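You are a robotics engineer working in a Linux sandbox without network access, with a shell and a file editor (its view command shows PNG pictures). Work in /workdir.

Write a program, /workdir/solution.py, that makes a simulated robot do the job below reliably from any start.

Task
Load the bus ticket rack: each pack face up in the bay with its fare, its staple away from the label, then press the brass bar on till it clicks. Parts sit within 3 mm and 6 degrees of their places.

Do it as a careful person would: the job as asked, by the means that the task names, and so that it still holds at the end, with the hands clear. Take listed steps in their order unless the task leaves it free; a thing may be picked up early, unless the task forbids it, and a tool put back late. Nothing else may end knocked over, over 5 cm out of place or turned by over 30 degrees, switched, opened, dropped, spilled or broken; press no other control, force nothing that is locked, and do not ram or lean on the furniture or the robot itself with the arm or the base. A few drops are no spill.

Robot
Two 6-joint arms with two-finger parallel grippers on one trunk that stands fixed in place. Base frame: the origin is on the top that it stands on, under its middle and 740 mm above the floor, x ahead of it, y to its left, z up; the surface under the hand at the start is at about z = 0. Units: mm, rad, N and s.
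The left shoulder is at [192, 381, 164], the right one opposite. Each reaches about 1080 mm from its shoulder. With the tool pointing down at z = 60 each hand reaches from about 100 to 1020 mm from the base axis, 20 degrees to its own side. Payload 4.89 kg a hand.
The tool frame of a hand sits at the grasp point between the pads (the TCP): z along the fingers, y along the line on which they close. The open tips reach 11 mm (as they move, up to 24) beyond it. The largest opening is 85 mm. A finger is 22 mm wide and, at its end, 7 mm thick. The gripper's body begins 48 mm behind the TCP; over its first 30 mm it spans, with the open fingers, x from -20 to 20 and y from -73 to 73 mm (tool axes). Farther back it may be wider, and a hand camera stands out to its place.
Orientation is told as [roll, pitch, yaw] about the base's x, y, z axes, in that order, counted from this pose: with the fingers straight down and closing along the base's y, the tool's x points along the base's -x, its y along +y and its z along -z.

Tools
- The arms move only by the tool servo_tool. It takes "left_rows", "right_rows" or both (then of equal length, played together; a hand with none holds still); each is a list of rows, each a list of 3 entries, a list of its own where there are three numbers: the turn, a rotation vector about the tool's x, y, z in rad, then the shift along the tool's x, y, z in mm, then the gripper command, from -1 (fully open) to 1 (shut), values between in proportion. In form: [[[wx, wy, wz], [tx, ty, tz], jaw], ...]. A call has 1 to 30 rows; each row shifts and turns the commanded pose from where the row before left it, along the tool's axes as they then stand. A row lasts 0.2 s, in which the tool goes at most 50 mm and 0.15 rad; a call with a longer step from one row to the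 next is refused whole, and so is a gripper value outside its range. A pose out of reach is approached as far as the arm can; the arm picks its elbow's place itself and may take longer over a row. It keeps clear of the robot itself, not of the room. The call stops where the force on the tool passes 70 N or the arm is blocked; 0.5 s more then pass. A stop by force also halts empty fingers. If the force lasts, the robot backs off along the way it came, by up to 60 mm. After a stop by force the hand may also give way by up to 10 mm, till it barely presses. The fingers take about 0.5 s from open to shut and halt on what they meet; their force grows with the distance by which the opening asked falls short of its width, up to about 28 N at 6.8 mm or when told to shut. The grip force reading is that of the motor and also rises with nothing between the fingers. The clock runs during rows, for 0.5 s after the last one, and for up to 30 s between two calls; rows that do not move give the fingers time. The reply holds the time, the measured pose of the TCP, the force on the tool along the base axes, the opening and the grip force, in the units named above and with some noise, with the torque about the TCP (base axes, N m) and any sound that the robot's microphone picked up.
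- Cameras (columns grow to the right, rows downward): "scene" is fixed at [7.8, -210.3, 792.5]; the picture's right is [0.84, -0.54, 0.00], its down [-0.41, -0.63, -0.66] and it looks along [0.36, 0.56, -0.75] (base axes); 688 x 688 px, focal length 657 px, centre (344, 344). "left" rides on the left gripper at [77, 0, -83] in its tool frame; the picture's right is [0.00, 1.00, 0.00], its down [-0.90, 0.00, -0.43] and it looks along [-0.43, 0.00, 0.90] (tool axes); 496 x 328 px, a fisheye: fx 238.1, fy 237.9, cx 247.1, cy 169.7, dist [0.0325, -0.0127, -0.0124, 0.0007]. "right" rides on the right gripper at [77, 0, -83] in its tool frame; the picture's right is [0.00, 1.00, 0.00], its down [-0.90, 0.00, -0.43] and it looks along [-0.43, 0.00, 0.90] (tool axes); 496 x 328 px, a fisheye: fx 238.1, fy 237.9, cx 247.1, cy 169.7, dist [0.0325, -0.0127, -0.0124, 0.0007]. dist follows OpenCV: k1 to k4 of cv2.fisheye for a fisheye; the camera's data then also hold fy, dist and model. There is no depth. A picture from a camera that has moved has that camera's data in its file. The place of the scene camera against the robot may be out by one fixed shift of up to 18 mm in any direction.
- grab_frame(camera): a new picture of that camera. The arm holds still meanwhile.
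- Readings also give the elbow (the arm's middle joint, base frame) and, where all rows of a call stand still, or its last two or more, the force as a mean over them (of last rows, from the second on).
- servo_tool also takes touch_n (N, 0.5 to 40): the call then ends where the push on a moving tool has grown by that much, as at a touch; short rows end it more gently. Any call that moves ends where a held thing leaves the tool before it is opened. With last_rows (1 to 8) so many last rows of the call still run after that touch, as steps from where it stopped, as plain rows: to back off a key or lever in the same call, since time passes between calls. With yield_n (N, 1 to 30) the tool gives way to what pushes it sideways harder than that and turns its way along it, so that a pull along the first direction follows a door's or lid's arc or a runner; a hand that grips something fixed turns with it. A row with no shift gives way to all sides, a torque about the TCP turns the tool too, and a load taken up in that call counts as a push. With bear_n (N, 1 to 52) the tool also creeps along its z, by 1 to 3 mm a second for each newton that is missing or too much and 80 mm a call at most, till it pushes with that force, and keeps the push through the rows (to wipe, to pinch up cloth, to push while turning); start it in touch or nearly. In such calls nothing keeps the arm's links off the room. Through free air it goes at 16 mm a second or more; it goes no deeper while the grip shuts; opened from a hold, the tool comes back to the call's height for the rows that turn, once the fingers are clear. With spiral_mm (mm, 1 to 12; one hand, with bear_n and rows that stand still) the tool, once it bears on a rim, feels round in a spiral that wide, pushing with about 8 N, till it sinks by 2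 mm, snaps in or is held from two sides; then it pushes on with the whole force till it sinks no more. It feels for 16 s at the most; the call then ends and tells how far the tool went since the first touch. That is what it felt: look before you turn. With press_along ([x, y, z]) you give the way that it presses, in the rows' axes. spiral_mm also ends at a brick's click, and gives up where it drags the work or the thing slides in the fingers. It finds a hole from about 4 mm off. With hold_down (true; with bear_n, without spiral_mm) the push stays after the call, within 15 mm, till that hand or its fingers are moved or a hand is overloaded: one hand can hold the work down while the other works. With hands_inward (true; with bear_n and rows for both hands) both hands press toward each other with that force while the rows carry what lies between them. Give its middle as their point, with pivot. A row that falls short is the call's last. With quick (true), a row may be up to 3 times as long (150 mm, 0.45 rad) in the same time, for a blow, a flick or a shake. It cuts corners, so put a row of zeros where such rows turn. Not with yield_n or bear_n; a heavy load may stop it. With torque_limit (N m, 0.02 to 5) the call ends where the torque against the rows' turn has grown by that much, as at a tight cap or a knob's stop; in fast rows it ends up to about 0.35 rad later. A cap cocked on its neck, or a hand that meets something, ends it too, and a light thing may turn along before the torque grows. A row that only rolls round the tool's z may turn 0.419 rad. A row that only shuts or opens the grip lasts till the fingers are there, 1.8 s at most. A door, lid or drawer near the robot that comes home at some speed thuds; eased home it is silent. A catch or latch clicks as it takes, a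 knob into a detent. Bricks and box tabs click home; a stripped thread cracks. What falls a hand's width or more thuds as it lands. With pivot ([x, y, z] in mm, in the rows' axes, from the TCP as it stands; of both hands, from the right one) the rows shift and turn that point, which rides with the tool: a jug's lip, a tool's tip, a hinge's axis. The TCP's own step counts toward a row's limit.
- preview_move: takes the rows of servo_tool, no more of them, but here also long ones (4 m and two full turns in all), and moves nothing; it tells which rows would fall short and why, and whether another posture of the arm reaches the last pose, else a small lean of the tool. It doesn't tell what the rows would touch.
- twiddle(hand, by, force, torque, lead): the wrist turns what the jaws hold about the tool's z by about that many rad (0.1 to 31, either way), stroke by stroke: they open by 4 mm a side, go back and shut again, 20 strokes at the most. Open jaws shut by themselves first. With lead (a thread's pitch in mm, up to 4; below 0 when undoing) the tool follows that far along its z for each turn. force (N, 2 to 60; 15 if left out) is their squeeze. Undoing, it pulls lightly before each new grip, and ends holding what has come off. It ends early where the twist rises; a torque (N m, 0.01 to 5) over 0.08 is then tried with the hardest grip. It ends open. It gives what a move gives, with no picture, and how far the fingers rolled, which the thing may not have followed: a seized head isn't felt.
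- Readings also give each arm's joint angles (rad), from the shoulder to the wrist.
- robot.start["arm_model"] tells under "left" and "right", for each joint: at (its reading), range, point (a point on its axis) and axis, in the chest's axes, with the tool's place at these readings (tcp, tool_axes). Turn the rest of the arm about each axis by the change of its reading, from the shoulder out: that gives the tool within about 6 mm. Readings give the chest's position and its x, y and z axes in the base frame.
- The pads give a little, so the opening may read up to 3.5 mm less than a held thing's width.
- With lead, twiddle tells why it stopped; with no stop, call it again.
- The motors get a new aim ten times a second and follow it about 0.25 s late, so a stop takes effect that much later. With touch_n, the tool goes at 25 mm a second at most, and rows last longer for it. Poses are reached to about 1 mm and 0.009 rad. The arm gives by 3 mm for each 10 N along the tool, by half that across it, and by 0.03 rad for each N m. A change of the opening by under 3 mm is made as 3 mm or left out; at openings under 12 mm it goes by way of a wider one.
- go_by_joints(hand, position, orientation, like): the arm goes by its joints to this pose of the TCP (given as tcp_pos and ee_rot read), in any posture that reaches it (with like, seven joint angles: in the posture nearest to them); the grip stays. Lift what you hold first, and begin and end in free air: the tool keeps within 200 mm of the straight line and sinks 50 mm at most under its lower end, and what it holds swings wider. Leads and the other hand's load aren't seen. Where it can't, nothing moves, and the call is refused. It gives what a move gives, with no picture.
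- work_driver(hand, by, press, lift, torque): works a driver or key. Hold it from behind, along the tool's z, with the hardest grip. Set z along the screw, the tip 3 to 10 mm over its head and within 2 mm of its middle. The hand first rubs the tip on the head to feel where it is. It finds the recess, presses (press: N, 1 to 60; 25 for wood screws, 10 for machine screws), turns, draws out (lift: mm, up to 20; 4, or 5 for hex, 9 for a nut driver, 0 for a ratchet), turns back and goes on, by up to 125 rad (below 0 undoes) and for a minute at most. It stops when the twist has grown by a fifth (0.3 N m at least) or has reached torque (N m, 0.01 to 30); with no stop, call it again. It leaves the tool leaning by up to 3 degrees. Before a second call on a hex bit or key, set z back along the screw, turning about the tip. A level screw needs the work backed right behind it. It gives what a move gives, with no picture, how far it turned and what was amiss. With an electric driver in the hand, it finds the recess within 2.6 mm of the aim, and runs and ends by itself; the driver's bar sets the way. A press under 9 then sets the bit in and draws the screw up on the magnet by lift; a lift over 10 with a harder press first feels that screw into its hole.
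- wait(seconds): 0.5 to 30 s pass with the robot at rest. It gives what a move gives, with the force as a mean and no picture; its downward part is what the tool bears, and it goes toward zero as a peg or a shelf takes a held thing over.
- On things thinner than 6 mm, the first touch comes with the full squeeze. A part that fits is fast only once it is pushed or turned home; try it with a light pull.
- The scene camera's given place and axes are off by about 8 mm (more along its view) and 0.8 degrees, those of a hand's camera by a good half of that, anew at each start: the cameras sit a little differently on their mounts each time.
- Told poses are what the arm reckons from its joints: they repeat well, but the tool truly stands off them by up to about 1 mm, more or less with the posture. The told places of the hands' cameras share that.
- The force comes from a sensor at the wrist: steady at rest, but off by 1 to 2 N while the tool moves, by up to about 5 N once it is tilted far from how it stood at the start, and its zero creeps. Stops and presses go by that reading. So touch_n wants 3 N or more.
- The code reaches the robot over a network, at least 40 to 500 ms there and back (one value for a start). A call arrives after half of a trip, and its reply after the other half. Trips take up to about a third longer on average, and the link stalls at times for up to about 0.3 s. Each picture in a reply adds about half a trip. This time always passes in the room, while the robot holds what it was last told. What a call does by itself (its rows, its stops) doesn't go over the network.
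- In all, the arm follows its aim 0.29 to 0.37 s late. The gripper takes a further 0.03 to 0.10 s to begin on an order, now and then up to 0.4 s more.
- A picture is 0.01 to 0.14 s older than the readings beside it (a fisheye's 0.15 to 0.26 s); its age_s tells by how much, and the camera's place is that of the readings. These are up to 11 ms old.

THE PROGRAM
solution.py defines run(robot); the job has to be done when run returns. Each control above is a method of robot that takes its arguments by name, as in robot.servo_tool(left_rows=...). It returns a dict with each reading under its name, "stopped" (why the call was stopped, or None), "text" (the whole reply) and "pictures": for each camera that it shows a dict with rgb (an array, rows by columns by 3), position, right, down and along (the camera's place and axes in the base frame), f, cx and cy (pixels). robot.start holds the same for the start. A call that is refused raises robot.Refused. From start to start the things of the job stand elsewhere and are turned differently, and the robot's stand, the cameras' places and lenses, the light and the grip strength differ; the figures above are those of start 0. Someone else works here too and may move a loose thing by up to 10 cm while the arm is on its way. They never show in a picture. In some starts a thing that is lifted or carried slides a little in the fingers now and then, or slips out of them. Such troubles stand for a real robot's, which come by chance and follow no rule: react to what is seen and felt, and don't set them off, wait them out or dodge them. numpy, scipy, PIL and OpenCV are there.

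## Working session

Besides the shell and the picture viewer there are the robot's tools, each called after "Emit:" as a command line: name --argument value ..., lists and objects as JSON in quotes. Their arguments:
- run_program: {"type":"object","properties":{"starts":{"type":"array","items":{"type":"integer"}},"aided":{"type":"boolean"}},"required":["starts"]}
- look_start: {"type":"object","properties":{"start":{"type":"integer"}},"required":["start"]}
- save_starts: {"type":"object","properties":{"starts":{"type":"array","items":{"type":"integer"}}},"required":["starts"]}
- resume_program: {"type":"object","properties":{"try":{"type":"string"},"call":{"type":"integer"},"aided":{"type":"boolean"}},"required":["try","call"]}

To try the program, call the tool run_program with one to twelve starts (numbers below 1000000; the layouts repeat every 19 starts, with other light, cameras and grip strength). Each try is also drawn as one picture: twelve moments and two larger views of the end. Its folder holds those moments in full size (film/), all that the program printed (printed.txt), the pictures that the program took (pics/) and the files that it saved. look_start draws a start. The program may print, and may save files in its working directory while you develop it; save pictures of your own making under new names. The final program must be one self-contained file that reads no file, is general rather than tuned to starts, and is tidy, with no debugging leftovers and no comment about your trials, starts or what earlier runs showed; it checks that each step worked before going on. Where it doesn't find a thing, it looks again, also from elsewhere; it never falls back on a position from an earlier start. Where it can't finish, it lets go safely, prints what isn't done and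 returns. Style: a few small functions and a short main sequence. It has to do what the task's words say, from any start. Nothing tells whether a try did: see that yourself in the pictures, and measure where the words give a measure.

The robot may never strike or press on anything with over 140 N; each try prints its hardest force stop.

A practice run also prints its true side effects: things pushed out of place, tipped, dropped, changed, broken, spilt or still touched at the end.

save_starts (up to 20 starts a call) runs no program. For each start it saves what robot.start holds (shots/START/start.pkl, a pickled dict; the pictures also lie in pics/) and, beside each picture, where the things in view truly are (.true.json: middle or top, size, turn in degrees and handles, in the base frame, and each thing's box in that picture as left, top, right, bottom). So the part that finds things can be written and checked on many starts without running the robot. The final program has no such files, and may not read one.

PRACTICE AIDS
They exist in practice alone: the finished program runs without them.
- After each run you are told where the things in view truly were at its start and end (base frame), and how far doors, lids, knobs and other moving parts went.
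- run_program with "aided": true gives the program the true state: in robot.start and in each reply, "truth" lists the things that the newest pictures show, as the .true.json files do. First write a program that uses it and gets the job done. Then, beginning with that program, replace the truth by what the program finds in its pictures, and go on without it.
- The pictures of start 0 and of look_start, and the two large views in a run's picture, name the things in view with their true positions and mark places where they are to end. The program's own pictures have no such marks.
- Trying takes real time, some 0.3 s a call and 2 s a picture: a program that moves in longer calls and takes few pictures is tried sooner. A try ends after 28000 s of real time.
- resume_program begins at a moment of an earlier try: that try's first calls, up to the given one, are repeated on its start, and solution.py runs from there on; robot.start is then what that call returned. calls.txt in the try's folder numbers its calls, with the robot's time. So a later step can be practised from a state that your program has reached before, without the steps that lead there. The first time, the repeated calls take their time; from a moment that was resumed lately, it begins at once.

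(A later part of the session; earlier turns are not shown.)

```bash
cd /workdir && cat motion.py job.py
```

```text
class Stuck(Exception):
    """A step that cannot be finished."""


def raised(pose, by):
    return pose + pose_of(z=by)


class Hand:
    """One arm with its camera. Its poses have no roll, and at yaw 0 the camera is on the robot's side."""

    def __init__(self, robot, side):
        self.robot, self.side = robot, side
        self.sign = 1 if side == "left" else -1
        self.base = np.array(robot.start["arm_model"][side]["point"][0][:2])
        self.reply, self.jaw = robot.start, -1.0
        self.mount, self.calibrated = np.zeros(6), False
        self.resync()

    def measured(self):
        return np.r_[self.reply[self.side + "_tcp_pos"], self.reply[self.side + "_ee_rot"][::-1]]

    def width(self):
        return float(self.reply[self.side + "_gripper_width"])

    def holds(self, width):
        return self.jaw == 1 and self.width() > width - 4

    def resync(self):
        self.aim = self.measured()
        self.pose = self.unwound(self.aim)

    def look(self):
        picture = self.robot.grab_frame(camera=self.side)["pictures"][self.side]
        return View(picture, self.mount, self.measured(), self.width())

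    def heading(self, pose):
        """The way the arm points at this pose, which is the yaw in the middle of the wrist's range."""
        wrist = placed([0, 0, 242], pose)[:2] - self.base
        angle = np.arctan2(wrist[1], wrist[0]) + self.sign * np.arcsin(min(1.0, 134 / np.hypot(*wrist)))
        return wrap(angle - self.sign * 0.8) + self.sign * 0.8

    def unwound(self, pose):
        middle = self.heading(pose)
        return np.r_[pose[:3], middle + wrap(pose[3] - middle), pose[4], 0.0]

    def over(self, hub, pose):
        """The pose over the hub with the wrist wound and leaning as at the given one."""
        via = np.r_[hub, max(pose[2], CARRY_Z), pose[3:]]
        twist = np.clip(wrap(pose[3] - self.heading(pose)), -2.9, 2.9)
        for _ in range(4):
            via[3] = self.heading(via) + twist
        return via

    def route(self, goal, *beyond):
        """A way to the goal from which the further poses are in reach, or None. Wide turns are made over a hub."""
        goal = self.unwound(goal)
        ways = [[self.over(hub, self.pose), self.over(hub, goal), goal] for hub in HUBS]
        if np.hypot(*(goal - self.pose)[3:5]) < 0.7:
            ways.insert(0, [goal])
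        for way in ways:
            rows = self.rows([self.unwound(pose) for pose in way + list(beyond)], 400, 1.0)
            if "fall short" not in self.robot.preview_move(**{self.side + "_rows": rows})["text"]:
                return way
        return None

    def rows(self, poses, step, twist):
        rows, aim, last = [], self.aim, self.pose
        for pose in poses:
            count = np.ceil(max(np.linalg.norm((pose - last)[:3]) / step, np.linalg.norm((pose - last)[3:]) / twist, 1))
            for at in np.linspace(last, pose, int(count) + 1)[1:]:
                change = relative(at, aim)
                turn = Rotation.from_matrix(axes(change)).as_rotvec()
                rows.append([(turn * TOOL_AXES).tolist(), (change[:3] * TOOL_AXES).tolist(), self.jaw])
                aim = at
            last = pose
        return rows

    def servo(self, rows, **options):
        self.reply = self.robot.servo_tool(**{self.side + "_rows": rows}, **options)
        return self.reply["stopped"]

    def still(self, count):
        return [[[0, 0, 0], [0, 0, 0], self.jaw]] * count

    def move(self, *poses, step=40.0, **options):
        """Goes through the poses, making up once for drift; tells whether it got to the last."""
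        for way in (poses, poses[-1:]):
            way = [self.unwound(pose) for pose in way]
            rows = self.rows(way, step, 0.12) + self.still(2)
            stopped = any(self.servo(rows[i:i + 30], **options) for i in range(0, len(rows), 30))
            miss = relative(self.measured(), way[-1])
            if not stopped and np.linalg.norm(miss[:3]) < 2.5 and np.linalg.norm(miss[3:]) < 0.03:
                self.pose, self.aim = way[-1], compose(way[-1], 0.25 * miss)
                return True
            self.resync()
            if stopped or options:
                break
        return False

    def rise(self, z=CARRY_Z):
        return self.pose[2] > z - 2 or self.move(raised(self.pose, z - self.pose[2]))

    def go(self, goal):
        way = self.rise() and self.route(goal)
        return bool(way) and self.move(*way)

    def press(self, force, count):
        self.servo(self.still(count), bear_n=force)
        self.resync()

    def grip(self, opening):
        jaw = float(np.clip(1 - opening / 42.5, -1, 1))
        if jaw != self.jaw:
            self.jaw = jaw
            self.servo(self.still(4))
        return self.width()

    def swing(self, bearing):
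        """Swings high about the arm's own base to that bearing."""
        self.rise(PARK_Z)
        offset = self.pose[:2] - self.base
        start = wrap(np.arctan2(offset[1], offset[0]) - self.sign * 0.8) + self.sign * 0.8
        arc = np.linspace([np.hypot(*offset), start], [400, bearing], int(abs(bearing - start) / 0.15) + 2)
        poses = [pose_of(*(self.base + radius * unit(angle)), self.pose[2]) for radius, angle in arc]
        return self.move(*(pose + pose_of(yaw=self.heading(pose)) for pose in poses))


class Bench:
    """What is known of the table, and the hand at work there."""

    def __init__(self, robot):
        self.hands = {side: Hand(robot, side) for side in ("left", "right")}
        self.hand = self.rack = None
        self.places, self.loaded, self.surveys = {}, set(), 0

    def use(self, side):
        """Swings the other arm out of the way and this one in."""
        if self.hand is not self.hands[side]:
            for name in sorted(self.hands, key=lambda name: name == side):
                if not self.hands[name].swing(BEARINGS[name][name == side]):
                    raise Stuck(f"the {name} arm cannot swing")
            self.hand = self.hands[side]
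        return self.hand

    def arm_for(self, place):
        """The hand for a thing: the one at work if the thing is neither too near its base nor too far."""
        radius = {side: np.linalg.norm(place[:2] - hand.base) for side, hand in self.hands.items()}
        hand = self.use("left" if radius["right"] > 895 or self.hand.side == "left" and radius["left"] > 300 else "right")
        if not hand.calibrated:
            calibrate(self)
        return hand

    def views_from(self, poses):
        return [self.hand.look() for pose in poses if self.hand.go(pose)]

    def overview(self):
        """Pictures of the whole table, from other places than the last time."""
        self.surveys += 1
        views = self.views_from([pose_of(x, y, 170, yaw) for x, y, yaw in SURVEYS[self.surveys % len(SURVEYS)]])
        if not views:
            raise Stuck("the table cannot be looked over")
        return views

    def bay(self, colour):
        return compose(self.rack, pose_of(7.75, 125 - 50 * FARES.index(colour), 3))

    def bar_seat(self):
        return across(compose(self.rack, pose_of(21.75, 0, 13.5)))

    def packs_in_rack(self):
        return [(self.bay(colour), PACK_SHAPE) for colour in self.loaded]


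def across(pose):
    """The level pose with the same line for its y, and its x pointing away from the robot."""
    x, y = axes(pose)[:2, 1]
    return pose_of(*pose[:3], wrap(np.arctan2(-x, y), np.pi))


def upright(pose):
    return axes(pose)[2, 2] > np.cos(0.2)


def rack_in(view, guess, free):
    """The rack's pose in a view, whichever way round it stands and however far along the guess is out."""
    guesses = [compose(guess, pose_of(y=shift, yaw=turn)) for shift in range(-32, 33, 16) for turn in (0, np.pi)]
    return best(fit_edges([view], RACK_EDGES, guess, free, (12, 6, 3, 2)) for guess in guesses)


def calibrate(bench):
    """Measures the rack, and how the hand's camera is mounted, from pictures all round the rack."""
    hand = bench.hand
    for _ in range(3):
        views = bench.views_from([compose(across(bench.rack), pose_of(*stand)) for stand in RACK_STANDS])
        high = [view for view in views if view.tool[2] > 150]
        if len(high) == 2 and len(views) > 3:
            bench.rack = rack_in(high[1], search(high[1:], "wood", RACK, RACK_Z)[0], (0, 1, 2, 3))[0]
            bench.rack[2] = RACK_Z
            for some, reaches in ((high, (30, 15, 6, 3)), (views, (8, 4, 2, 2))):
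                for view in some:
                    view.hide(bench.packs_in_rack())
                bench.rack, agreement = fit_edges(some, RACK_EDGES, bench.rack, reaches=reaches, calibrate=True)
            if agreement > 0.6:
                hand.calibrated = True
                return
        hand.mount[:] = 0
        bench.rack = search(bench.overview(), "wood", RACK, RACK_Z)[0]
    raise Stuck("the rack is not found")


def check_rack(bench, view, *covering):
    """Measures the rack anew in this view. If it is not there any more, finds it again and gives False."""
    view.hide([*bench.packs_in_rack(), *covering])
    for reaches in ((3, 2), (10, 5, 3, 2)):
        rack, agreement = fit_edges([view], RACK_EDGES, bench.rack, reaches=reaches)
        if agreement > 0.42:
            bench.rack = rack
            return True
    bench.hand.rise(190)
    view = bench.hand.look()
    rack, agreement = rack_in(view, search([view], "wood", RACK, RACK_Z)[0], (0, 1, 3))
    if agreement < 0.6:
        guess = search(bench.overview(), "wood", RACK, RACK_Z)[0]
        rack = next((rack_in(view, guess, (0, 1, 3))[0] for view in bench.views_from([raised(guess, 140)])), guess)
    bench.rack = rack
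    return False


def spot_pack(bench, views, colour, z=12, **where):
    """Searches the views for a pack, which the rack's pale label is not to pass for."""
    for view in views:
        view.label = view.covered(bench.rack, LABEL_SHAPE)
    return search(views, colour, PACK, z, **where)


def flat_pack(views, colour, guess):
    """A pack's pose if it lies face up on the table, and how well its print bears that out."""
    view = max(views, key=lambda view: view.sees(guess[None, :3])[0] / np.linalg.norm(view.eye() - guess[:3]))
    shape = fit_shape([view], colour, PACK_SHAPE, pose_of(*guess[:2], PACK[2], guess[3]), (0, 1, 3))[0]
    return best(fit_print(view, shape + pose_of(yaw=turn)) for turn in (0, np.pi))


def tumbled_pack(bench, colour, guess):
    """A pack's pose however it lies, from pictures all round it; None if no pack is there."""
    first = bench.hand.pose[3]
    views = bench.views_from([pose_of(*(guess[:2] - 25 * unit(yaw)), 115, yaw) for yaw in first + np.arange(4) * np.pi / 2])
    if len(views) < 2:
        return None
    middle = best(spot_pack(bench, views, colour, z, near=guess) for z in (10, 25, 40))[0]
    attitudes = [(0, 0, 0), (0, 0.4, 0), (0, -0.4, 0), (0, 0, 0.8), (0, 0, -0.8), (0, 0, 1.57), (0, 1.56, 0), (1.57, 1.56, 0)]
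    body, gain = best(fit_shape(views, colour, PACK_SHAPE, compose(middle, pose_of(0, 0, 0, *attitude))) for attitude in attitudes)
    if gain < 0.25 * sum(view.covered(body, PACK_SHAPE).sum() for view in views):
        return None
    prints = []
    for face in (compose(body, pose_of(yaw=turn, roll=flip)) for turn in (0, np.pi) for flip in (0, np.pi)):
        view = max(views, key=lambda view: view.facing(face))
        prints.append((face, fit_print(view, face, (0, 1, 2, 3))[1] if view.facing(face) > 0.25 else 0.35 - view.facing(face) / 10))
    return best(prints)[0]


def grasps(pack):
    """Ways to take a pack, the best first: the tool's pose, the width gripped and the lean to add that rights the pack."""
    frame, ways = axes(pack), []
    floor = placed(PACK_SHAPE, pack)[..., 2].min()
    for axis, side, lean in product((1, 0), (1, -1), LEANS):
        yaw = np.arctan2(-side * frame[0, axis], side * frame[1, axis])
        tilt = wrap(np.arctan2(-frame[:2, 2] @ unit(yaw), frame[2, 2]) - 0.4) + 0.4
        tilt = np.pi if abs(tilt) > 2.6 else tilt
        turn = np.clip(tilt - (np.pi / 2 if tilt > 1.9 else 0), 0, QUARTER_TURN)
        turn = turn if lean + turn < LEANS[1] + QUARTER_TURN + 0.01 and not upright(pack) else 0.0
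        tip = pack[:2] + unit(yaw) * (np.sign(lean) * (12 if axis else 5) - 7.7 * np.sin(2 * lean))
        height = max(pack[2] - 2, max(floor, 0) + 2 + 11 * abs(np.sin(lean)))
        tool = compose(pose_of(*tip, height, yaw, lean), pose_of(z=tip_reach(2 * PACK[axis])))
        camera = placed([-77, 0, 83], tool)
        if upright(pack):
            cost = 0.5 * (side < 0) if axis and not lean else 3 + abs(lean)
        else:
            cost = 3 * (abs(tilt) > 0.9 and not turn) + abs(lean) + 0.5 * (axis == (turn > 1)) + 2 * abs(frame[2, axis])
        if abs(frame[2, axis]) < 0.75 and camera[0] < FRONT:
            ways.append((cost + (camera[0] < 130), tool, 2 * PACK[axis], turn))
    return [way[1:] for way in sorted(ways, key=lambda way: way[0])]


def plan_grasp(hand, pack, blocked):
    """The best grasp in reach, if any; widths at which the fingers have met something come last."""
    hand.rise()
    for tool, width, turn in sorted(grasps(pack), key=lambda way: blocked.count(way[1])):
        hand.grip(width + 14)
        if hand.route(raised(tool, HOVER), tool):
            return tool, width, turn
    return None


def draw_out(hand, pack):
    """Drags a pack that no grasp reaches toward the open table, under the shut fingertips."""
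    inward = np.arctan2(*(HUBS[0] - pack[:2])[::-1])
    top = placed(PACK_SHAPE, pack)[..., 2].max()
    hand.grip(0)
    for swerve, (turn, lean) in product((0, -0.4, 0.4), ((0, 0.6), (np.pi, -0.35), (0, 0.87))):
        tips = pose_of(*(pack[:2] + 8 * unit(inward)), top, inward + swerve + turn, lean)
        tool = compose(tips, pose_of(z=tip_reach(0)))
        if hand.route(raised(tool, HOVER), tool) and hand.go(raised(tool, HOVER)):
            hand.move(raised(tool, -3), touch_n=4)
            hand.move(hand.pose + pose_of(*(80 * unit(inward))), step=5, bear_n=5, press_along=(-axes(tool)[2] * TOOL_AXES).tolist())
            hand.rise()
            return pack + pose_of(*(80 * unit(inward)))
    raise Stuck("a pack is out of reach")


def approach_pack(bench, colour, blocked):
    """Brings a hand over the pack, looking again till its pose is sure; gives the pose and the grasp."""
    pack, sure, decoys = bench.places[colour], False, []
    for _ in range(12):
        if pack is None:
            views = bench.overview()
            pack, sure = flat_pack(views, colour, spot_pack(bench, views, colour, decoys=decoys)[0])[0], False
        hand = bench.arm_for(pack)
        grasp = plan_grasp(hand, pack, blocked)
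        if grasp is None:
            pack, sure = draw_out(hand, pack), False
            continue
        if not hand.go(raised(grasp[0], HOVER)):
            continue
        if sure:
            return pack, grasp
        view = hand.look()
        guess, score = spot_pack(bench, [view], colour, decoys=decoys, near=pack)
        if score < 0.4:
            pack = None
            continue
        pack, match = flat_pack([view], colour, guess)
        sure = match > 0.55
        if not sure and np.linalg.norm((guess - grasp[0])[:2]) < 45:
            pack, sure = tumbled_pack(bench, colour, guess), True
            decoys += [guess] * (pack is None)
    raise Stuck(f"the {colour} pack is not found")


def take(hand, tool, width):
    """Goes down to the grasp, grips and lifts; gives False where the fingers meet something else."""
    hand.move(tool, touch_n=6)
    clear = hand.measured()[2] < tool[2] + 6 and (hand.grip(0) < 3 or abs(hand.width() - width) < 4)
    if not clear:
        hand.grip(width + 14)
    hand.rise()
    return clear


def free_spots(bench, colour):
    """Places for a pack on the open table, the clearest first, each with the ways that the tool may face."""
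    others = [place[:2] for name, place in bench.places.items() if name not in {colour, *bench.loaded}]
    spots = [pose_of(x, y) for x in range(170, 291, 30) for y in range(0, 271, 30)]

    def clearance(spot):
        from_rack = np.linalg.norm(np.maximum(np.abs(relative(spot, bench.rack)[:2]) - RACK[:2], 0))
        return min([from_rack + 25] + [np.linalg.norm(spot[:2] - other) for other in others])
    return [spot + pose_of(yaw=yaw) for spot in sorted(spots, key=clearance)[:-7:-1] for yaw in (-np.pi / 2, np.pi / 2, np.pi, 0)]


def set_aside(hand, shape, in_hand, spots, turn):
    """Lays the held thing on the first spot in reach, leaning the tool further by the turn; tells where it is."""
    width = hand.width()
    for spot in spots:
        tool = pose_of(yaw=spot[3], pitch=hand.pose[4] + turn)
        corners = placed(shape, compose(tool, in_hand))
        tool[:3] = spot[:3] - [*corners.mean((0, 1))[:2], corners[..., 2].min()]
        if hand.route(raised(tool, HOVER), tool):
            if hand.go(raised(tool, HOVER)):
                hand.move(raised(tool, -3), touch_n=4)
            if hand.holds(width) and hand.pose[2] > tool[2] + 25:
                break
            hand.grip(width + 14)
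            return compose(hand.pose, in_hand)
    raise Stuck("there is no room to lay a part down")


def held_pack(view, in_hand):
    """Where the pack sits in the hand, as it may have slid; None if its print is not there."""
    for x, z in ((0, 0), (0, -4), (6, -2), (-6, -2), (0, -8)):
        pack, match = fit_print(view, compose(view.tool, raised(in_hand, z) + pose_of(x)), (0, 1, 2))
        tilted, better = fit_print(view, pack, (0, 2, 4), (3, 1))
        if max(match, better) > 0.62:
            return raised(relative(tilted if better > match + 0.04 else pack, view.tool), -0.4)
    return None


def insert(bench, colour, in_hand):
    """Lowers the held pack into its bay and lets go of it once it is seated."""
    hand = bench.hand
    for nudge in NUDGES:
        above = compose(bench.bay(colour), relative(pose_of(), in_hand))
        if not (hand.holds(32) and hand.go(np.r_[above[:2], CARRY_Z, above[3:]]) and hand.holds(32)):
            return
        view = hand.look()
        in_hand = held_pack(view, in_hand)
        if in_hand is None:
            return
        if not check_rack(bench, view, (compose(view.tool, in_hand), PACK_SHAPE)):
            continue
        seat = compose(compose(bench.bay(colour), pose_of(*nudge)), relative(pose_of(), in_hand))
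        if hand.move(np.r_[seat[:2], CARRY_Z - 8, seat[3:]]) and hand.move(raised(seat, 7), touch_n=6):
            hand.move(raised(seat, -3), step=1, touch_n=4)
            if 1 < hand.pose[2] - seat[2] < 5.5:
                hand.press(8, 4)
            if abs(hand.pose[2] - seat[2]) < 1.8:
                hand.grip(40)


def in_bay(bench, view, colour):
    bay = bench.bay(colour)
    pack, match = fit_print(view, bay)
    miss = relative(pack, bay)
    tint = max(FARES, key=lambda other: view.sample(view.likeness(other), view.project(placed(FACE, pack))).mean())
    return match > 0.55 and tint == colour and np.abs(miss[:2]).max() < 2 and abs(miss[3]) < 0.05


def on_table(pose):
    return raised(across(pose), PACK[2] - pose[2])


def load_pack(bench, colour):
    """Brings a pack into its bay, by way of the open table where it must be turned or taken anew."""
    blocked = []
    for _ in range(12):
        pack, (tool, width, turn) = approach_pack(bench, colour, blocked)
        hand, in_hand = bench.hand, relative(pack, tool)
        blocked = [] if take(hand, tool, width) else blocked + [width]
        if upright(pack) and width < 48 and not tool[4]:
            insert(bench, colour, pose_of(*in_hand[:4]))
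        hand.rise()
        bench.places[colour] = on_table(compose(hand.pose, in_hand))
        if hand.holds(width):
            bench.places[colour] = on_table(set_aside(hand, PACK_SHAPE, in_hand, free_spots(bench, colour), turn))
        elif np.linalg.norm((hand.pose - bench.bay(colour))[:2]) < 40:
            hand.grip(40)
            view = hand.look()
            if check_rack(bench, view, (bench.bay(colour), PACK_SHAPE)) and in_bay(bench, view, colour):
                bench.loaded.add(colour)
                return
    raise Stuck(f"the {colour} pack will not go into its bay")


def check_bays(bench):
    """Looks into all bays and takes those that are not right off the list."""
    for group in (FARES[:3], FARES[3:]):
        for _ in range(3):
            views = bench.views_from([raised(across(bench.bay(group[1])), 65)])
            if views and check_rack(bench, views[0]):
                break
        for colour in group:
            if not views or not in_bay(bench, views[0], colour):
                bench.loaded.discard(colour)
                bench.places[colour] = on_table(bench.bay(colour))


def load_packs(bench):
    for _ in range(4):
        reach = lambda colour: np.linalg.norm(bench.places[colour][:2] - bench.hands["right"].base)
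        for colour in sorted(set(FARES) - bench.loaded, key=reach):
            load_pack(bench, colour)
        check_bays(bench)
        if len(bench.loaded) == len(FARES):
            return
    raise Stuck("not all packs stay in their bays")


def find_bar(bench):
    """The bar's pose however it lies, from pictures over it."""
    guess = bench.places["brass"]
    for _ in range(6):
        bench.arm_for(guess).grip(36)
        stand = on_table(guess)
        views = bench.views_from([compose(stand, pose_of(x, z=z)) for x, z in BAR_STANDS])
        guess, score = best(search(views, "brass", BAR, z) for z in range(5, 50, 10)) if len(views) > 1 else (None, 0)
        if score < 0.35:
            guess = search(bench.overview(), "brass", BAR, 15)[0]
        elif np.linalg.norm((guess - stand)[:2]) < 40:
            bar, agreement = best(fit_edges(views, BAR_EDGES, guess + pose_of(roll=roll), (0, 1, 2, 3, 5), (14, 8, 4, 2))
                                  for roll in (0, 0.1, -0.1))
            if agreement > 0.8:
                return bar
            return best(fit_shape(views, "brass", BAR_SHAPE, compose(bar, pose_of(pitch=tip))) for tip in (0, 1.2, -1.2, 2.1, -2.1))[0]
    raise Stuck("the bar is not found")


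def right_bar(hand, bar):
    """Takes a bar that has tipped over by the side of its knob and lays it down more upright."""
    knob, yaw = axes(bar)[:, 2], across(bar)[3]
    if knob[:2] @ unit(yaw) > 0 and bar[0] < FRONT - 90:
        yaw += np.pi
    tilt = np.arctan2(-knob[:2] @ unit(yaw), knob[2])
    middle = placed([0, 0, 11.5], bar)
    tool = pose_of(*(middle[:2] - 9 * np.sign(tilt) * unit(yaw)), middle[2] - 6 + tip_reach(18), yaw)
    if hand.go(raised(tool, 50)) and take(hand, tool, 18) and hand.holds(18):
        return set_aside(hand, BAR_SHAPE, relative(bar, tool), [pose_of(*spot) for spot in BAR_SPOTS], np.clip(tilt, -0.4, 1.05))
    return hand.pose


def lower_bar(bench):
    """Lowers the held bar onto the posts; tells whether they went into its holes."""
    hand, in_hand = bench.hand, pose_of(z=-KNOB_Z)
    for _ in range(5):
        if not (hand.holds(18) and hand.go(raised(bench.bar_seat(), KNOB_Z + 28)) and hand.holds(18)):
            return False
        view = hand.look()
        bar = compose(view.tool, in_hand)
        bar[3] = search([view], "brass", BAR, bar[2], near=bar)[0][3]
        bar, agreement = fit_edges([view], BAR_EDGES, bar, (0, 2, 3), (12, 6, 3, 2))
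        if agreement > 0.4 and check_rack(bench, view, (bar, BAR_SHAPE)):
            in_hand = relative(bar, view.tool)
            seat = compose(bench.bar_seat(), relative(pose_of(), in_hand))
            if hand.move(raised(seat, 20)) and hand.move(raised(seat, 13), touch_n=6):
                hand.move(raised(seat, -1), step=1, touch_n=4)
                if 0 < hand.pose[2] - seat[2] < 11 and hand.holds(18):
                    hand.press(10, 4)
                    if hand.pose[2] - seat[2] < 5.5:
                        return True
    return False


def press_home(hand):
    """Presses the held bar down; tells whether it clicked."""
    for force in (32, 42):
        hand.press(force, 8)
        if "snap" in hand.reply["text"] or "click" in hand.reply["text"]:
            return True
    return False


def fit_bar(bench):
    """Takes the bar by its knob, sets it on the posts and presses it on."""
    clicked = False
    for _ in range(12):
        bar, hand = find_bar(bench), bench.hand
        miss = relative(across(bar), bench.bar_seat())
        on_posts = upright(bar) and np.abs(miss[:2]).max() < 3 and abs(miss[3]) < 0.02 and abs(miss[2]) < 6
        if on_posts and clicked:
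            return
        if axes(bar)[2, 2] < np.cos(0.7):
            bench.places["brass"] = right_bar(hand, bar)
            continue
        knob = across(compose(bar, pose_of(z=KNOB_Z)))
        if not hand.go(raised(knob, 50)):
            raise Stuck("the bar is out of reach")
        if on_posts:
            hand.move(knob, touch_n=6)
            hand.grip(0)
        clicked = (on_posts or take(hand, knob, 18) and lower_bar(bench)) and press_home(hand)
        let_go(hand)
        bench.places["brass"] = hand.pose
    raise Stuck("the bar is not pressed on")


def let_go(hand):
    """Sets down whatever the hand holds, opens and draws back."""
    if hand.jaw == 1:
        if hand.holds(14) and hand.pose[2] > 75:
            hand.move(raised(hand.pose, 20 - hand.pose[2]), touch_n=4)
        hand.grip(hand.width() + 14)
    hand.rise(100)


def find_things(bench):
    bench.use("right")
    views = bench.overview()
    bench.rack = search(views, "wood", RACK, RACK_Z)[0]
    calibrate(bench)
    for colour in FARES:
        bench.places[colour] = flat_pack(views, colour, spot_pack(bench, views, colour)[0])[0]
    bench.places["brass"] = search(views, "brass", BAR, 5)[0]


def run(robot):
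    bench = Bench(robot)
    try:
        find_things(bench)
        load_packs(bench)
        fit_bar(bench)
        print("Done: all six packs are in their bays and the bar has clicked on.")
    except (Stuck, robot.Refused) as trouble:
        missing = [f"{FARES.index(colour) + 1}d" for colour in FARES if colour not in bench.loaded]
        print(f"Not done: {trouble}. Packs not loaded: {', '.join(missing) or 'none'}; the bar is not known to be on.")
    if bench.hand:
        let_go(bench.hand)
        bench.hand.rise(PARK_Z)
```

```bash
cd /workdir && cat x_bar.py devtail.py odd2.sh dv.py t11.py mk.sh; ls runs | tail -12
```

```text
def experiment(robot):
    rng = np.random.default_rng(int(robot.start['pictures']['scene']['rgb'][::7, ::7].sum()))
    bench = Bench(robot)
    find_things(bench)
    load_packs(bench)
    def true_bar():
        hand = bench.arm_for(bench.places['brass']); hand.grip(36)
        stand = on_table(bench.places['brass'])
        bench.views_from([compose(stand, pose_of(0, z=130))])
        t = TRUTH['keeper bar']; c = across(pose_of(*t['centre'], np.radians(t['yaw'] + 90))); stand = on_table(c)
        STACK.append('data')
        views = bench.views_from([compose(stand, pose_of(*p)) for p in ((40, 0, 160), (-30, 0, 130), (0, 90, 95), (0, -90, 95), (0, 0, 95), (30, 0, 110))])
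        STACK.pop()
        tilt = np.radians(t.get('tilt', 0)) if t.get('tilt', 0) > 25 else 0
        gain = lambda p: sum(((v.likeness('brass') - 0.5) * v.covered(p, BAR_SHAPE)).sum() for v in views)
        bar = max((compose(c + pose_of(pitch=s * tilt), pose_of(z=-8.5)) for s in (1, -1)), key=gain)
        say('TRUE', len(LOG) - 6, t, _f(bar))
        return bar
    try:
        for k in range(7):
            bar, hand = true_bar(), bench.hand
            if axes(bar)[2, 2] < np.cos(0.7):
                bench.places['brass'] = right_bar(hand, bar); continue
            knob = across(compose(bar, pose_of(z=KNOB_Z)))
            hand.go(raised(knob, 50))
            if take(hand, knob, 18) and hand.holds(18):
                goal = compose(raised(bench.bar_seat(), KNOB_Z + 28), pose_of(rng.choice([4, 20, 23, 30, 34]), rng.uniform(-10, 10), 0, rng.uniform(-0.02, 0.02)))
                hand.go(goal); hand.grip(36); hand.rise(120)
                say('DROP bar', _f(relative(goal, bench.bar_seat())))
            bench.places['brass'] = hand.pose
        fit_bar(bench)
    except Stuck as e:
        say('STUCK', e)
    let_go(bench.hand)


# ---- development tail ----
import pickle, traceback, functools
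LOG, TRUTH = [], {}
def _f(x):
    if isinstance(x, np.ndarray) and x.shape == (6,): return '(' + ' '.join(f'{v:.1f}' for v in np.r_[x[:3], np.degrees(x[3:])]).replace(' 0.0 0.0', '') + ')'
    if isinstance(x, (tuple, list)): return '[' + ','.join(_f(v) for v in x) + ']'
    if isinstance(x, (float, np.floating)): return f'{x:.2f}'
    if isinstance(x, (str, int, bool, np.bool_)) or x is None: return str(x)
    return '.'
OUT = open('trace.txt', 'w'); STACK = []; NOW = [0]
def say(*a): OUT.write(f'{NOW[0]:.0f} ' + ' ' * len(STACK) + ' '.join(map(str, a)) + '\n'); OUT.flush()
def traced(fn):
    @functools.wraps(fn)
    def w(*a, **k):
        STACK.append(fn.__name__)
        try: r = fn(*a, **k)
        finally: STACK.pop()
        say(fn.__name__, *[x for x in a if isinstance(x, str)], '->', _f(r)); return r
    return w
for _n in 'search fit_edges calibrate check_rack flat_pack tumbled_pack draw_out plan_grasp approach_pack take set_aside held_pack insert in_bay load_pack check_bays find_bar right_bar press_home lower_bar fit_bar'.split():
    if _n in globals(): globals()[_n] = traced(globals()[_n])
_look, _servo, _route = Hand.look, Hand.servo, Hand.route
def look(self):
    r = self.robot.grab_frame(camera=self.side); p = r['pictures'][self.side]
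    for t in r.get('truth', []): TRUTH[t['name']] = t
    LOG.append(dict(tag='/'.join(STACK), side=self.side, pic={k: v for k, v in p.items() if k != 'rgb'}, mount=self.mount.copy(),
                    reply={k: v for k, v in self.reply.items() if k not in ('truth', 'pictures')}, truth=dict(TRUTH)))
    say('look', len(LOG) - 1, _f(self.measured()))
    return View(p, self.mount, self.measured(), self.width())
def servo(self, rows, **o):
    r = _servo(self, rows, **o); NOW[0] = self.reply['time']
    extra = [l[:110] for l in self.reply['text'].split('\n') if l.startswith('heard')]
    if o or r or extra:
        say('servo', o, _f(self.measured()), np.array(self.reply[self.side + '_wrist_force']).tolist(), self.width(), (r or '')[:90] if 'changed by as much' not in (r or '') else 'touch', *extra)
    return r
def route(self, goal, *b):
    w = _route(self, goal, *b)
    if w is None: say('no route', _f(goal))
    return w
_move = Hand.move
def move(self, *p, **o):
    r = _move(self, *p, **o)
    if not r and not o: say('move failed', _f(p[-1]), _f(self.measured()), self.reply['text'][:200].replace('\n', '|'))
    return r
Hand.look, Hand.servo, Hand.route, Hand.move = look, servo, route, move
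_run = run
def run(robot):
    try: (experiment if 'experiment' in globals() else _run)(robot)
    except Exception: traceback.print_exc(); say(traceback.format_exc())
    finally: pickle.dump(LOG, open('log.pkl', 'wb'))
for r in runs/$1*; do echo "== $r"; grep -E "DROP|RECOV|STUCK|tumbled_pack|draw_out|set_aside|take -> False|Trace|Error|check_rack -> False|find_bar|right_bar|lower_bar|press_home|left the tool" $r/trace.txt | grep -v "move failed" | sed -E 's/ +/ /g; s/stopped in row.*left the tool.*/DROPPED/' | cut -c1-${2:-120}; done
exec(''.join(open(f'/workdir/{n}.py').read() for n in('head','vis','motion','job')))
from ds import load,RUNS
from lib import save
import pickle
def views(run):
    L=load(run); M={'left':np.zeros(6),'right':np.zeros(6)}
    for e in L:
        s=e['side']; r=e['reply']
        if 'mount' in e: M[s][:]=e['mount']
        e['v']=View(e['pic'],M[s],np.r_[r[s+'_tcp_pos'],r[s+'_ee_rot'][::-1]],r[s+'_gripper_width'])
    return L,M
def true(e,n):
    t=e['truth'][n]; return pose_of(*t['centre'],wrap(np.radians(t['yaw']+90)))
def show(p): return np.r_[p[:3],np.degrees(p[3:])].round(2).tolist()
def calibrated(run):
    L,M=views(run)
    if run in RUNS:
        m=pickle.load(open('/workdir/v/mounts.pkl','rb'))[run]
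        for s in M: M[s][:]=m[s]
    return L
def diff(a,b): d=a-b; d[3:]=wrap(d[3:]); return d
def sheet(L,idx,cols=3,k=1):
    ims=[L[i]['pic']['rgb'] if np.isscalar(i) else i for i in idx]
    while len(ims)%cols: ims.append(ims[0]*0)
    save(cv2.resize(np.vstack([np.hstack(ims[i:i+cols]) for i in range(0,len(ims),cols)]),None,fx=k,fy=k))
CORNERS=np.array(list(product((-1,1),repeat=3)))
def drawbox(v,pose,half,im=None,col=(255,0,255)):
    im=v.data['rgb'].copy() if im is None else im
    for i,a in enumerate(CORNERS):
        for b in CORNERS[:i]:
            if np.abs(a-b).sum()==2: cv2.polylines(im,[np.int32(8*v.project(placed(np.linspace(a,b,8)*half,pose)))],False,col,1,cv2.LINE_AA,3)
    return im
from dv import *
import time
L,M=views('014_start53')
for idx in ([76,77,78],[79,80,81]):
    V=[L[i]['v'] for i in idx]; t=time.time()
    guess,score=best(search(V,"brass",BAR,z) for z in range(5,50,10))
    bar,a=best(fit_edges(V,BAR_EDGES,guess+pose_of(roll=roll),(0,1,2,3,5),(14,8,4,2)) for roll in (0,0.1,-0.1))
    print(show(bar),a,time.time()-t)
    F=[fit_shape(V,"brass",BAR_SHAPE,compose(bar,pose_of(pitch=tip))) for tip in (0,1.2,-1.2,2.1,-2.1)]
    for p,g in F: print('  ',show(across(p)),axes(p)[:,2].round(2),round(g))
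    print(time.time()-t, L[idx[0]]['truth']['keeper bar'])
p=best(F)[0]
ims=[]
for v in V:
    ims.append(drawbox(v,compose(p,pose_of(z=11)),np.array([8,8,8.5]),drawbox(v,p,BAR))); 
for v in V: ims.append(np.dstack([v.likeness('brass')*255]*3).astype(np.uint8))
sheet(L,ims,3)
#!/bin/bash
cd /workdir
if [ "$1" = final ]; then cat head.py vis.py motion.py job.py > solution.py; else cat head.py vis.py motion.py job.py devtail.py $1 > solution.py; fi
python3 -m py_compile solution.py && wc -l solution.py
013_start45
013_start46
013_start47
013_start48
013_start49
013_start50
014_start51
014_start52
014_start53
015_start54
015_start55
015_start56
```

```bash
cd /workdir && bash odd2.sh 015 | cut -c1-260 | head -120
```

```text
== runs/015_start54
268 set_aside -> (170.5 -0.6 7.3 179.9)
307 servo {} (386.9 270.5 74.9 2.4 0.2 -0.4) [0.0, 0.3, -0.4] 0.0 DROPPED
451 DROP bar (30.0 6.2 56.8 -0.6)
481 servo {} (240.4 169.4 85.7 -34.8 -2.8 0.0) [0.0, -0.8, -0.5] 0.0 DROPPED
483 set_aside -> (224.6 180.4 64.2 -34.8 76.2 0.0)
483 right_bar -> (224.6 180.4 64.2 -34.8 76.2 0.0)
540 DROP bar (4.0 -8.2 56.8 -0.9)
570 DROP bar (30.0 3.0 56.8 1.0)
601 DROP bar (4.0 -7.5 56.8 1.1)
632 DROP bar (23.0 -8.0 56.8 0.7)
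658 take -> False
667 find_bar -> (442.8 189.7 10.2 2.3 55.6 -0.2)
683 servo {} (461.2 190.8 83.3 2.7 0.1 0.0) [-0.2, -0.2, -0.1] 0.0 DROPPED
683 right_bar -> (461.2 190.8 83.3 2.7 0.1 0.0)
692 find_bar -> (441.7 189.9 9.7 2.2 50.9 -0.2)
708 servo {} (459.4 190.8 83.6 2.1 -0.1 0.0) [0.0, 0.0, -0.3] 0.0 DROPPED
708 right_bar -> (459.4 190.8 83.6 2.1 -0.1 0.0)
717 find_bar -> (440.2 189.5 10.5 1.5 50.6 -0.2)
734 servo {} (458.2 190.1 83.9 1.6 -0.1 0.1) [-0.1, -0.1, 0.1] 0.0 DROPPED
734 right_bar -> (458.2 190.1 83.9 1.6 -0.1 0.0)
743 find_bar -> (439.0 190.3 10.4 0.9 52.3 -0.8)
758 servo {} (457.1 190.5 83.5 1.6 -0.1 0.1) [-0.3, 0.0, -0.3] 0.0 DROPPED
758 right_bar -> (457.1 190.5 83.5 1.6 -0.1 0.0)
767 find_bar -> (438.4 190.0 9.0 0.8 51.1 -0.6)
784 servo {} (456.8 190.3 84.0 1.1 -0.1 0.1) [0.0, 0.1, 0.1] 0.0 DROPPED
784 right_bar -> (456.8 190.3 84.0 1.1 -0.1 0.0)
793 find_bar -> (436.1 189.3 11.5 0.6 54.4 -0.7)
808 servo {} (454.3 190.0 84.0 1.1 -0.1 0.0) [0.1, -0.1, 0.4] 0.0 DROPPED
808 right_bar -> (454.3 190.0 84.0 1.1 -0.1 0.0)
818 find_bar -> (434.5 190.1 10.2 1.6 51.5 0.5)
834 servo {} (452.8 190.3 84.0 1.1 -0.1 0.0) [-0.1, 0.5, 0.6] 0.0 DROPPED
834 right_bar -> (452.8 190.3 84.0 1.1 -0.1 0.0)
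842 find_bar -> (432.6 190.3 10.5 1.5 53.1 0.4)
858 servo {} (450.1 190.5 84.0 1.1) [-0.4, 0.0, 0.4] 0.0 DROPPED
858 right_bar -> (450.1 190.5 84.0 1.1)
867 find_bar -> (430.1 189.8 12.5 1.3 51.9 0.2)
883 servo {} (448.0 190.2 83.5 1.1 0.0 0.1) [-0.1, 0.5, -0.2] 0.0 DROPPED
883 right_bar -> (448.0 190.2 83.5 1.1)
892 find_bar -> (429.4 189.9 9.8 0.3 50.7 -0.2)
908 servo {} (446.9 190.1 83.8 0.6 -0.1 0.1) [0.5, 0.0, -0.2] 0.0 DROPPED
908 right_bar -> (446.9 190.1 83.8 0.6 -0.1 0.0)
916 find_bar -> (427.3 190.5 11.8 1.3 54.6 0.5)
932 servo {} (445.2 190.3 83.5 1.1 0.0 0.1) [0.0, 0.1, -0.2] 0.0 DROPPED
932 right_bar -> (445.2 190.3 83.5 1.1)
941 find_bar -> (425.7 190.4 11.9 0.8 52.3 0.1)
957 servo {} (443.3 191.0 83.4 0.6 -0.1 0.1) [0.2, 0.0, 0.0] 0.0 DROPPED
957 right_bar -> (443.3 191.0 83.4 0.6 -0.1 0.0)
957 STUCK the bar is not pressed on
== runs/015_start55
240 set_aside -> (169.9 0.2 17.1 -90.0 -0.2 -0.0)
400 DROP bar (30.0 1.8 56.8 -0.9)
422 take -> False
447 take -> False
471 take -> False
496 take -> False
520 take -> False
546 take -> False
554 find_bar -> (423.0 213.2 9.0 9.7 52.1 0.2)
577 servo {} (439.7 216.2 84.4 -170.3 0.1 0.1) [0.3, -0.1, 0.5] 0.0 DROPPED
577 right_bar -> (439.7 216.2 84.4 -170.3 0.1 0.0)
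593 find_bar -> (420.3 214.0 9.1 10.3 51.8 0.2)
617 servo {} (437.8 216.7 84.4 -169.6 0.2 0.0) [-0.1, 0.5, 0.1] 0.0 DROPPED
617 right_bar -> (437.8 216.7 84.4 -169.6 0.2 0.0)
633 find_bar -> (417.9 215.4 7.8 10.7 49.9 0.2)
657 servo {} (435.6 218.4 84.6 -169.3 0.1 0.5) [-0.2, 0.0, 0.4] 0.0 DROPPED
657 right_bar -> (435.6 218.4 84.6 -169.3 0.1 0.0)
673 find_bar -> (415.2 214.8 7.0 9.7 45.7 -0.4)
696 servo {} (431.8 217.0 84.5 -170.1 0.1 0.1) [0.2, 0.3, 0.3] 0.0 DROPPED
696 right_bar -> (431.8 217.0 84.5 -170.1 0.1 0.0)
712 find_bar -> (414.3 214.9 2.6 10.2 47.5 -0.1)
736 servo {} (430.8 217.3 84.6 -169.9 0.2 0.1) [0.2, 0.0, 0.3] 0.0 DROPPED
736 right_bar -> (430.8 217.3 84.6 -169.9 0.2 0.0)
752 find_bar -> (412.3 214.3 5.3 10.6 49.2 0.4)
775 servo {} (428.8 216.8 84.8 -169.6 -0.1 0.1) [0.2, 0.2, 0.6] 0.0 DROPPED
775 right_bar -> (428.8 216.8 84.8 -169.6 -0.1 0.0)
791 find_bar -> (410.1 215.1 8.1 9.2 52.8 -0.4)
815 servo {} (428.0 217.5 84.9 -170.4 0.2 0.3) [0.5, -0.3, 1.2] 0.0 DROPPED
815 right_bar -> (428.0 217.5 84.9 -170.4 0.2 0.0)
831 find_bar -> (407.8 214.1 11.8 7.6 53.6 -2.0)
854 servo {} (425.3 216.5 85.0 -170.7 0.1 0.1) [-0.1, 0.2, 1.0] 0.0 DROPPED
854 right_bar -> (425.3 216.5 85.0 -170.7 0.1 0.0)
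869 find_bar -> (407.3 214.5 4.2 10.3 41.7 0.1)
892 servo {} (423.4 216.8 84.8 -170.0 0.0 0.3) [0.1, 0.2, 0.1] 0.0 DROPPED
892 right_bar -> (423.4 216.8 84.8 -170.0)
908 find_bar -> (404.4 214.1 6.3 11.2 45.8 0.6)
931 servo {} (421.3 216.9 84.5 -169.3 0.2 0.0) [-0.4, -0.6, 0.4] 0.0 DROPPED
931 right_bar -> (421.3 216.9 84.5 -169.3 0.2 0.0)
946 find_bar -> (403.5 213.1 5.3 10.4 49.7 -0.3)
969 servo {} (420.3 215.8 84.6 -169.2 0.2 0.1) [-0.2, -0.1, 0.5] 0.0 DROPPED
969 right_bar -> (420.3 215.8 84.6 -169.2 0.2 0.0)
985 find_bar -> (404.3 214.1 2.3 11.2 30.3 -0.1)
999 servo {} (418.2 217.7 83.9 11.1 -0.1 0.0) [0.1, -0.7, 0.6] 0.0 DROPPED
999 lower_bar -> False
1002 STUCK the bar is not pressed on
== runs/015_start56
347 DROP bar (34.0 -0.7 56.8 -0.6)
382 set_aside -> (232.9 149.6 7.6 180.0 56.1 0.0)
382 right_bar -> (232.9 149.6 7.6 180.0 56.1 0.0)
417 DROP bar (20.0 6.9 56.8 -0.2)
443 DROP bar (4.0 -3.7 56.8 -0.7)
477 set_aside -> (233.7 150.4 11.7 -0.1 81.0 180.0)
477 right_bar -> (233.7 150.4 11.7 -0.1 81.0 180.0)
512 DROP bar (34.0 8.5 56.8 0.9)
518 find_bar -> (451.8 248.3 8.7 -2.0 55.1 0.5)
532 servo {} (470.3 247.0 84.3 -2.5 -0.4 0.0) [-0.7, 0.7, 0.6] 0.0 DROPPED
532 right_bar -> (470.3 247.0 84.3 -2.5 -0.4 0.0)
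540 find_bar -> (450.8 249.2 7.1 -1.9 46.6 0.3)
555 servo {} (467.6 248.4 83.9 -2.1 -0.3 0.3) [-0.7, 0.6, 0.0] 0.0 DROPPED
555 right_bar -> (467.6 248.4 83.9 -2.1 -0.3 0.0)
563 find_bar -> (448.8 249.7 6.1 -2.5 44.6 -0.4)
577 servo {} (466.2 248.8 83.7 -2.1 -0.2 0.1) [-0.2, 0.2, 0.5] 0.0 DROPPED
577 right_bar -> (466.2 248.8 83.7 -2.1 -0.2 0.0)
585 find_bar -> (447.9 250.9 4.5 -1.9 36.0 0.3)
600 servo {} (464.3 250.8 84.1 -2.0 -0.1 -0.1) [-1.1, 0.7, 0.1] 0.0 DROPPED
600 lower_bar -> False
610 find_bar -> (444.2 250.7 8.1 -1.2 50.9 1.0)
625 servo {} (462.0 249.1 84.1 -2.0 -0.2 -0.1) [-0.9, 0.5, 0.1] 0.0 DROPPED
625 right_bar -> (462.0 249.1 84.1 -2.0 -0.2 0.0)
632 find_bar -> (442.3 250.2 7.1 -1.5 41.9 0.4)
```

```bash
cd /workdir && for r in 54 55 56; do echo == $r; grep -E "TRUE|DROP|take ->|right_bar|set_aside" runs/015_start$r/trace.txt | sed -E 's/ +/ /g' | awk '$1>330' | cut -c1-230 | head -40; done
```

```text
== 54
391 take -> True
437 TRUE 36 {'name': 'keeper bar', 'centre': [491.0, 225.0, 11.0], 'size': [338.0, 18.0, 22.0], 'yaw': 94.0, 'tilt': 0, 'foot_top_z': [0.0, 22.0]} (491.0 225.0 2.5 4.0)
446 take -> True
451 DROP bar (30.0 6.2 56.8 -0.6)
468 TRUE 43 {'name': 'keeper bar', 'centre': [453.0, 205.0, 9.0], 'size': [338.0, 18.0, 22.0], 'yaw': 92.0, 'tilt': 79, 'foot_top_z': [-2.0, 20.0]} (444.7 204.7 7.4 2.0 79.0 -0.0)
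478 take -> True
483 set_aside -> (224.6 180.4 64.2 -34.8 76.2 0.0)
483 right_bar -> (224.6 180.4 64.2 -34.8 76.2 0.0)
524 TRUE 50 {'name': 'keeper bar', 'centre': [208.0, 182.0, 11.0], 'size': [338.0, 18.0, 22.0], 'yaw': 70.0, 'tilt': 0, 'foot_top_z': [0.0, 22.0]} (208.0 182.0 2.5 -20.0)
533 take -> True
540 DROP bar (4.0 -8.2 56.8 -0.9)
556 TRUE 57 {'name': 'keeper bar', 'centre': [409.0, 187.0, 50.0], 'size': [338.0, 18.0, 22.0], 'yaw': 96.0, 'tilt': 2, 'foot_top_z': [32.0, 68.0]} (409.0 187.0 41.5 6.0)
565 take -> True
570 DROP bar (30.0 3.0 56.8 1.0)
587 TRUE 64 {'name': 'keeper bar', 'centre': [462.0, 205.0, 11.0], 'size': [338.0, 18.0, 22.0], 'yaw': 93.0, 'tilt': 0, 'foot_top_z': [0.0, 22.0]} (462.0 205.0 2.5 3.0)
596 take -> True
601 DROP bar (4.0 -7.5 56.8 1.1)
618 TRUE 71 {'name': 'keeper bar', 'centre': [448.0, 198.0, 11.0], 'size': [338.0, 18.0, 22.0], 'yaw': 94.0, 'tilt': 0, 'foot_top_z': [0.0, 22.0]} (448.0 198.0 2.5 4.0)
627 take -> True
632 DROP bar (23.0 -8.0 56.8 0.7)
649 TRUE 78 {'name': 'keeper bar', 'centre': [444.0, 189.0, 11.0], 'size': [338.0, 18.0, 22.0], 'yaw': 92.0, 'tilt': 0, 'foot_top_z': [0.0, 22.0]} (444.0 189.0 2.5 2.0)
658 take -> False
683 take -> True
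683 right_bar -> (461.2 190.8 83.3 2.7 0.1 0.0)
708 take -> True
708 right_bar -> (459.4 190.8 83.6 2.1 -0.1 0.0)
734 take -> True
734 right_bar -> (458.2 190.1 83.9 1.6 -0.1 0.0)
758 take -> True
758 right_bar -> (457.1 190.5 83.5 1.6 -0.1 0.0)
784 take -> True
784 right_bar -> (456.8 190.3 84.0 1.1 -0.1 0.0)
808 take -> True
808 right_bar -> (454.3 190.0 84.0 1.1 -0.1 0.0)
834 take -> True
834 right_bar -> (452.8 190.3 84.0 1.1 -0.1 0.0)
858 take -> True
858 right_bar -> (450.1 190.5 84.0 1.1)
883 take -> True
883 right_bar -> (448.0 190.2 83.5 1.1)
== 55
345 take -> True
386 TRUE 36 {'name': 'keeper bar', 'centre': [472.0, 260.0, 11.0], 'size': [338.0, 18.0, 22.0], 'yaw': -89.0, 'tilt': 0, 'foot_top_z': [0.0, 22.0]} (472.0 260.0 2.5 1.0)
395 take -> True
400 DROP bar (30.0 1.8 56.8 -0.9)
414 TRUE 43 {'name': 'keeper bar', 'centre': [424.0, 213.0, 11.0], 'size': [338.0, 18.0, 22.0], 'yaw': -80.0, 'tilt': 0, 'foot_top_z': [0.0, 22.0]} (424.0 213.0 2.5 10.0)
422 take -> False
439 TRUE 50 {'name': 'keeper bar', 'centre': [424.0, 213.0, 11.0], 'size': [338.0, 18.0, 22.0], 'yaw': -80.0, 'tilt': 0, 'foot_top_z': [0.0, 22.0]} (424.0 213.0 2.5 10.0)
447 take -> False
463 TRUE 57 {'name': 'keeper bar', 'centre': [424.0, 213.0, 11.0], 'size': [338.0, 18.0, 22.0], 'yaw': -80.0, 'tilt': 0, 'foot_top_z': [0.0, 22.0]} (424.0 213.0 2.5 10.0)
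471 take -> False
488 TRUE 64 {'name': 'keeper bar', 'centre': [424.0, 213.0, 11.0], 'size': [338.0, 18.0, 22.0], 'yaw': -80.0, 'tilt': 0, 'foot_top_z': [0.0, 22.0]} (424.0 213.0 2.5 10.0)
496 take -> False
512 TRUE 71 {'name': 'keeper bar', 'centre': [424.0, 213.0, 11.0], 'size': [338.0, 18.0, 22.0], 'yaw': -80.0, 'tilt': 0, 'foot_top_z': [0.0, 22.0]} (424.0 213.0 2.5 10.0)
520 take -> False
537 TRUE 78 {'name': 'keeper bar', 'centre': [424.0, 213.0, 11.0], 'size': [338.0, 18.0, 22.0], 'yaw': -80.0, 'tilt': 0, 'foot_top_z': [0.0, 22.0]} (424.0 213.0 2.5 10.0)
546 take -> False
577 take -> True
577 right_bar -> (439.7 216.2 84.4 -170.3 0.1 0.0)
617 take -> True
617 right_bar -> (437.8 216.7 84.4 -169.6 0.2 0.0)
657 take -> True
657 right_bar -> (435.6 218.4 84.6 -169.3 0.1 0.0)
696 take -> True
696 right_bar -> (431.8 217.0 84.5 -170.1 0.1 0.0)
736 take -> True
736 right_bar -> (430.8 217.3 84.6 -169.9 0.2 0.0)
775 take -> True
775 right_bar -> (428.8 216.8 84.8 -169.6 -0.1 0.0)
815 take -> True
815 right_bar -> (428.0 217.5 84.9 -170.4 0.2 0.0)
854 take -> True
854 right_bar -> (425.3 216.5 85.0 -170.7 0.1 0.0)
892 take -> True
892 right_bar -> (423.4 216.8 84.8 -170.0)
931 take -> True
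931 right_bar -> (421.3 216.9 84.5 -169.3 0.2 0.0)
969 take -> True
969 right_bar -> (420.3 215.8 84.6 -169.2 0.2 0.0)
999 take -> True
== 56
335 TRUE 42 {'name': 'keeper bar', 'centre': [496.0, 133.0, 11.0], 'size': [338.0, 18.0, 22.0], 'yaw': -89.0, 'tilt': 0, 'foot_top_z': [0.0, 22.0]} (496.0 133.0 2.5 1.0)
343 take -> True
347 DROP bar (34.0 -0.7 56.8 -0.6)
360 TRUE 49 {'name': 'keeper bar', 'centre': [459.0, 238.0, 9.0], 'size': [338.0, 18.0, 22.0], 'yaw': -93.0, 'tilt': 79, 'foot_top_z': [-2.0, 20.0]} (450.7 238.4 7.4 -3.0 79.0 -0.0)
368 take -> True
382 set_aside -> (232.9 149.6 7.6 180.0 56.1 0.0)
382 right_bar -> (232.9 149.6 7.6 180.0 56.1 0.0)
404 TRUE 56 {'name': 'keeper bar', 'centre': [240.0, 149.0, 11.0], 'size': [338.0, 18.0, 22.0], 'yaw': 90.0, 'tilt': 0, 'foot_top_z': [0.0, 22.0]} (240.0 149.0 2.5 0.0)
412 take -> True
417 DROP bar (20.0 6.9 56.8 -0.2)
430 TRUE 63 {'name': 'keeper bar', 'centre': [490.0, 244.0, 11.0], 'size': [338.0, 18.0, 22.0], 'yaw': 87.0, 'tilt': 0, 'foot_top_z': [0.0, 22.0]} (490.0 244.0 2.5 -3.0)
438 take -> True
443 DROP bar (4.0 -3.7 56.8 -0.7)
456 TRUE 70 {'name': 'keeper bar', 'centre': [437.0, 239.0, 37.0], 'size': [338.0, 18.0, 22.0], 'yaw': 88.0, 'tilt': 122, 'foot_top_z': [23.0, 50.0]} (429.8 239.3 41.5 178.0 58.0 180.0)
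463 take -> True
477 set_aside -> (233.7 150.4 11.7 -0.1 81.0 180.0)
477 right_bar -> (233.7 150.4 11.7 -0.1 81.0 180.0)
499 TRUE 77 {'name': 'keeper bar', 'centre': [246.0, 150.0, 11.0], 'size': [338.0, 18.0, 22.0], 'yaw': -90.0, 'tilt': 0, 'foot_top_z': [0.0, 22.0]} (246.0 150.0 2.5 0.0)
507 take -> True
512 DROP bar (34.0 8.5 56.8 0.9)
532 take -> True
532 right_bar -> (470.3 247.0 84.3 -2.5 -0.4 0.0)
555 take -> True
555 right_bar -> (467.6 248.4 83.9 -2.1 -0.3 0.0)
577 take -> True
577 right_bar -> (466.2 248.8 83.7 -2.1 -0.2 0.0)
600 take -> True
625 take -> True
625 right_bar -> (462.0 249.1 84.1 -2.0 -0.2 0.0)
647 take -> True
647 right_bar -> (458.8 249.1 83.8 -1.5)
670 take -> True
670 right_bar -> (457.0 248.7 84.4 -1.5 -0.3 0.0)
692 take -> True
692 right_bar -> (454.9 247.6 83.7 -1.5 -0.3 0.0)
714 take -> True
714 right_bar -> (453.5 247.2 84.2 -1.5 -0.2 0.0)
736 take -> True
736 right_bar -> (451.1 247.1 84.0 -1.0 -0.1 0.0)
758 take -> True
```

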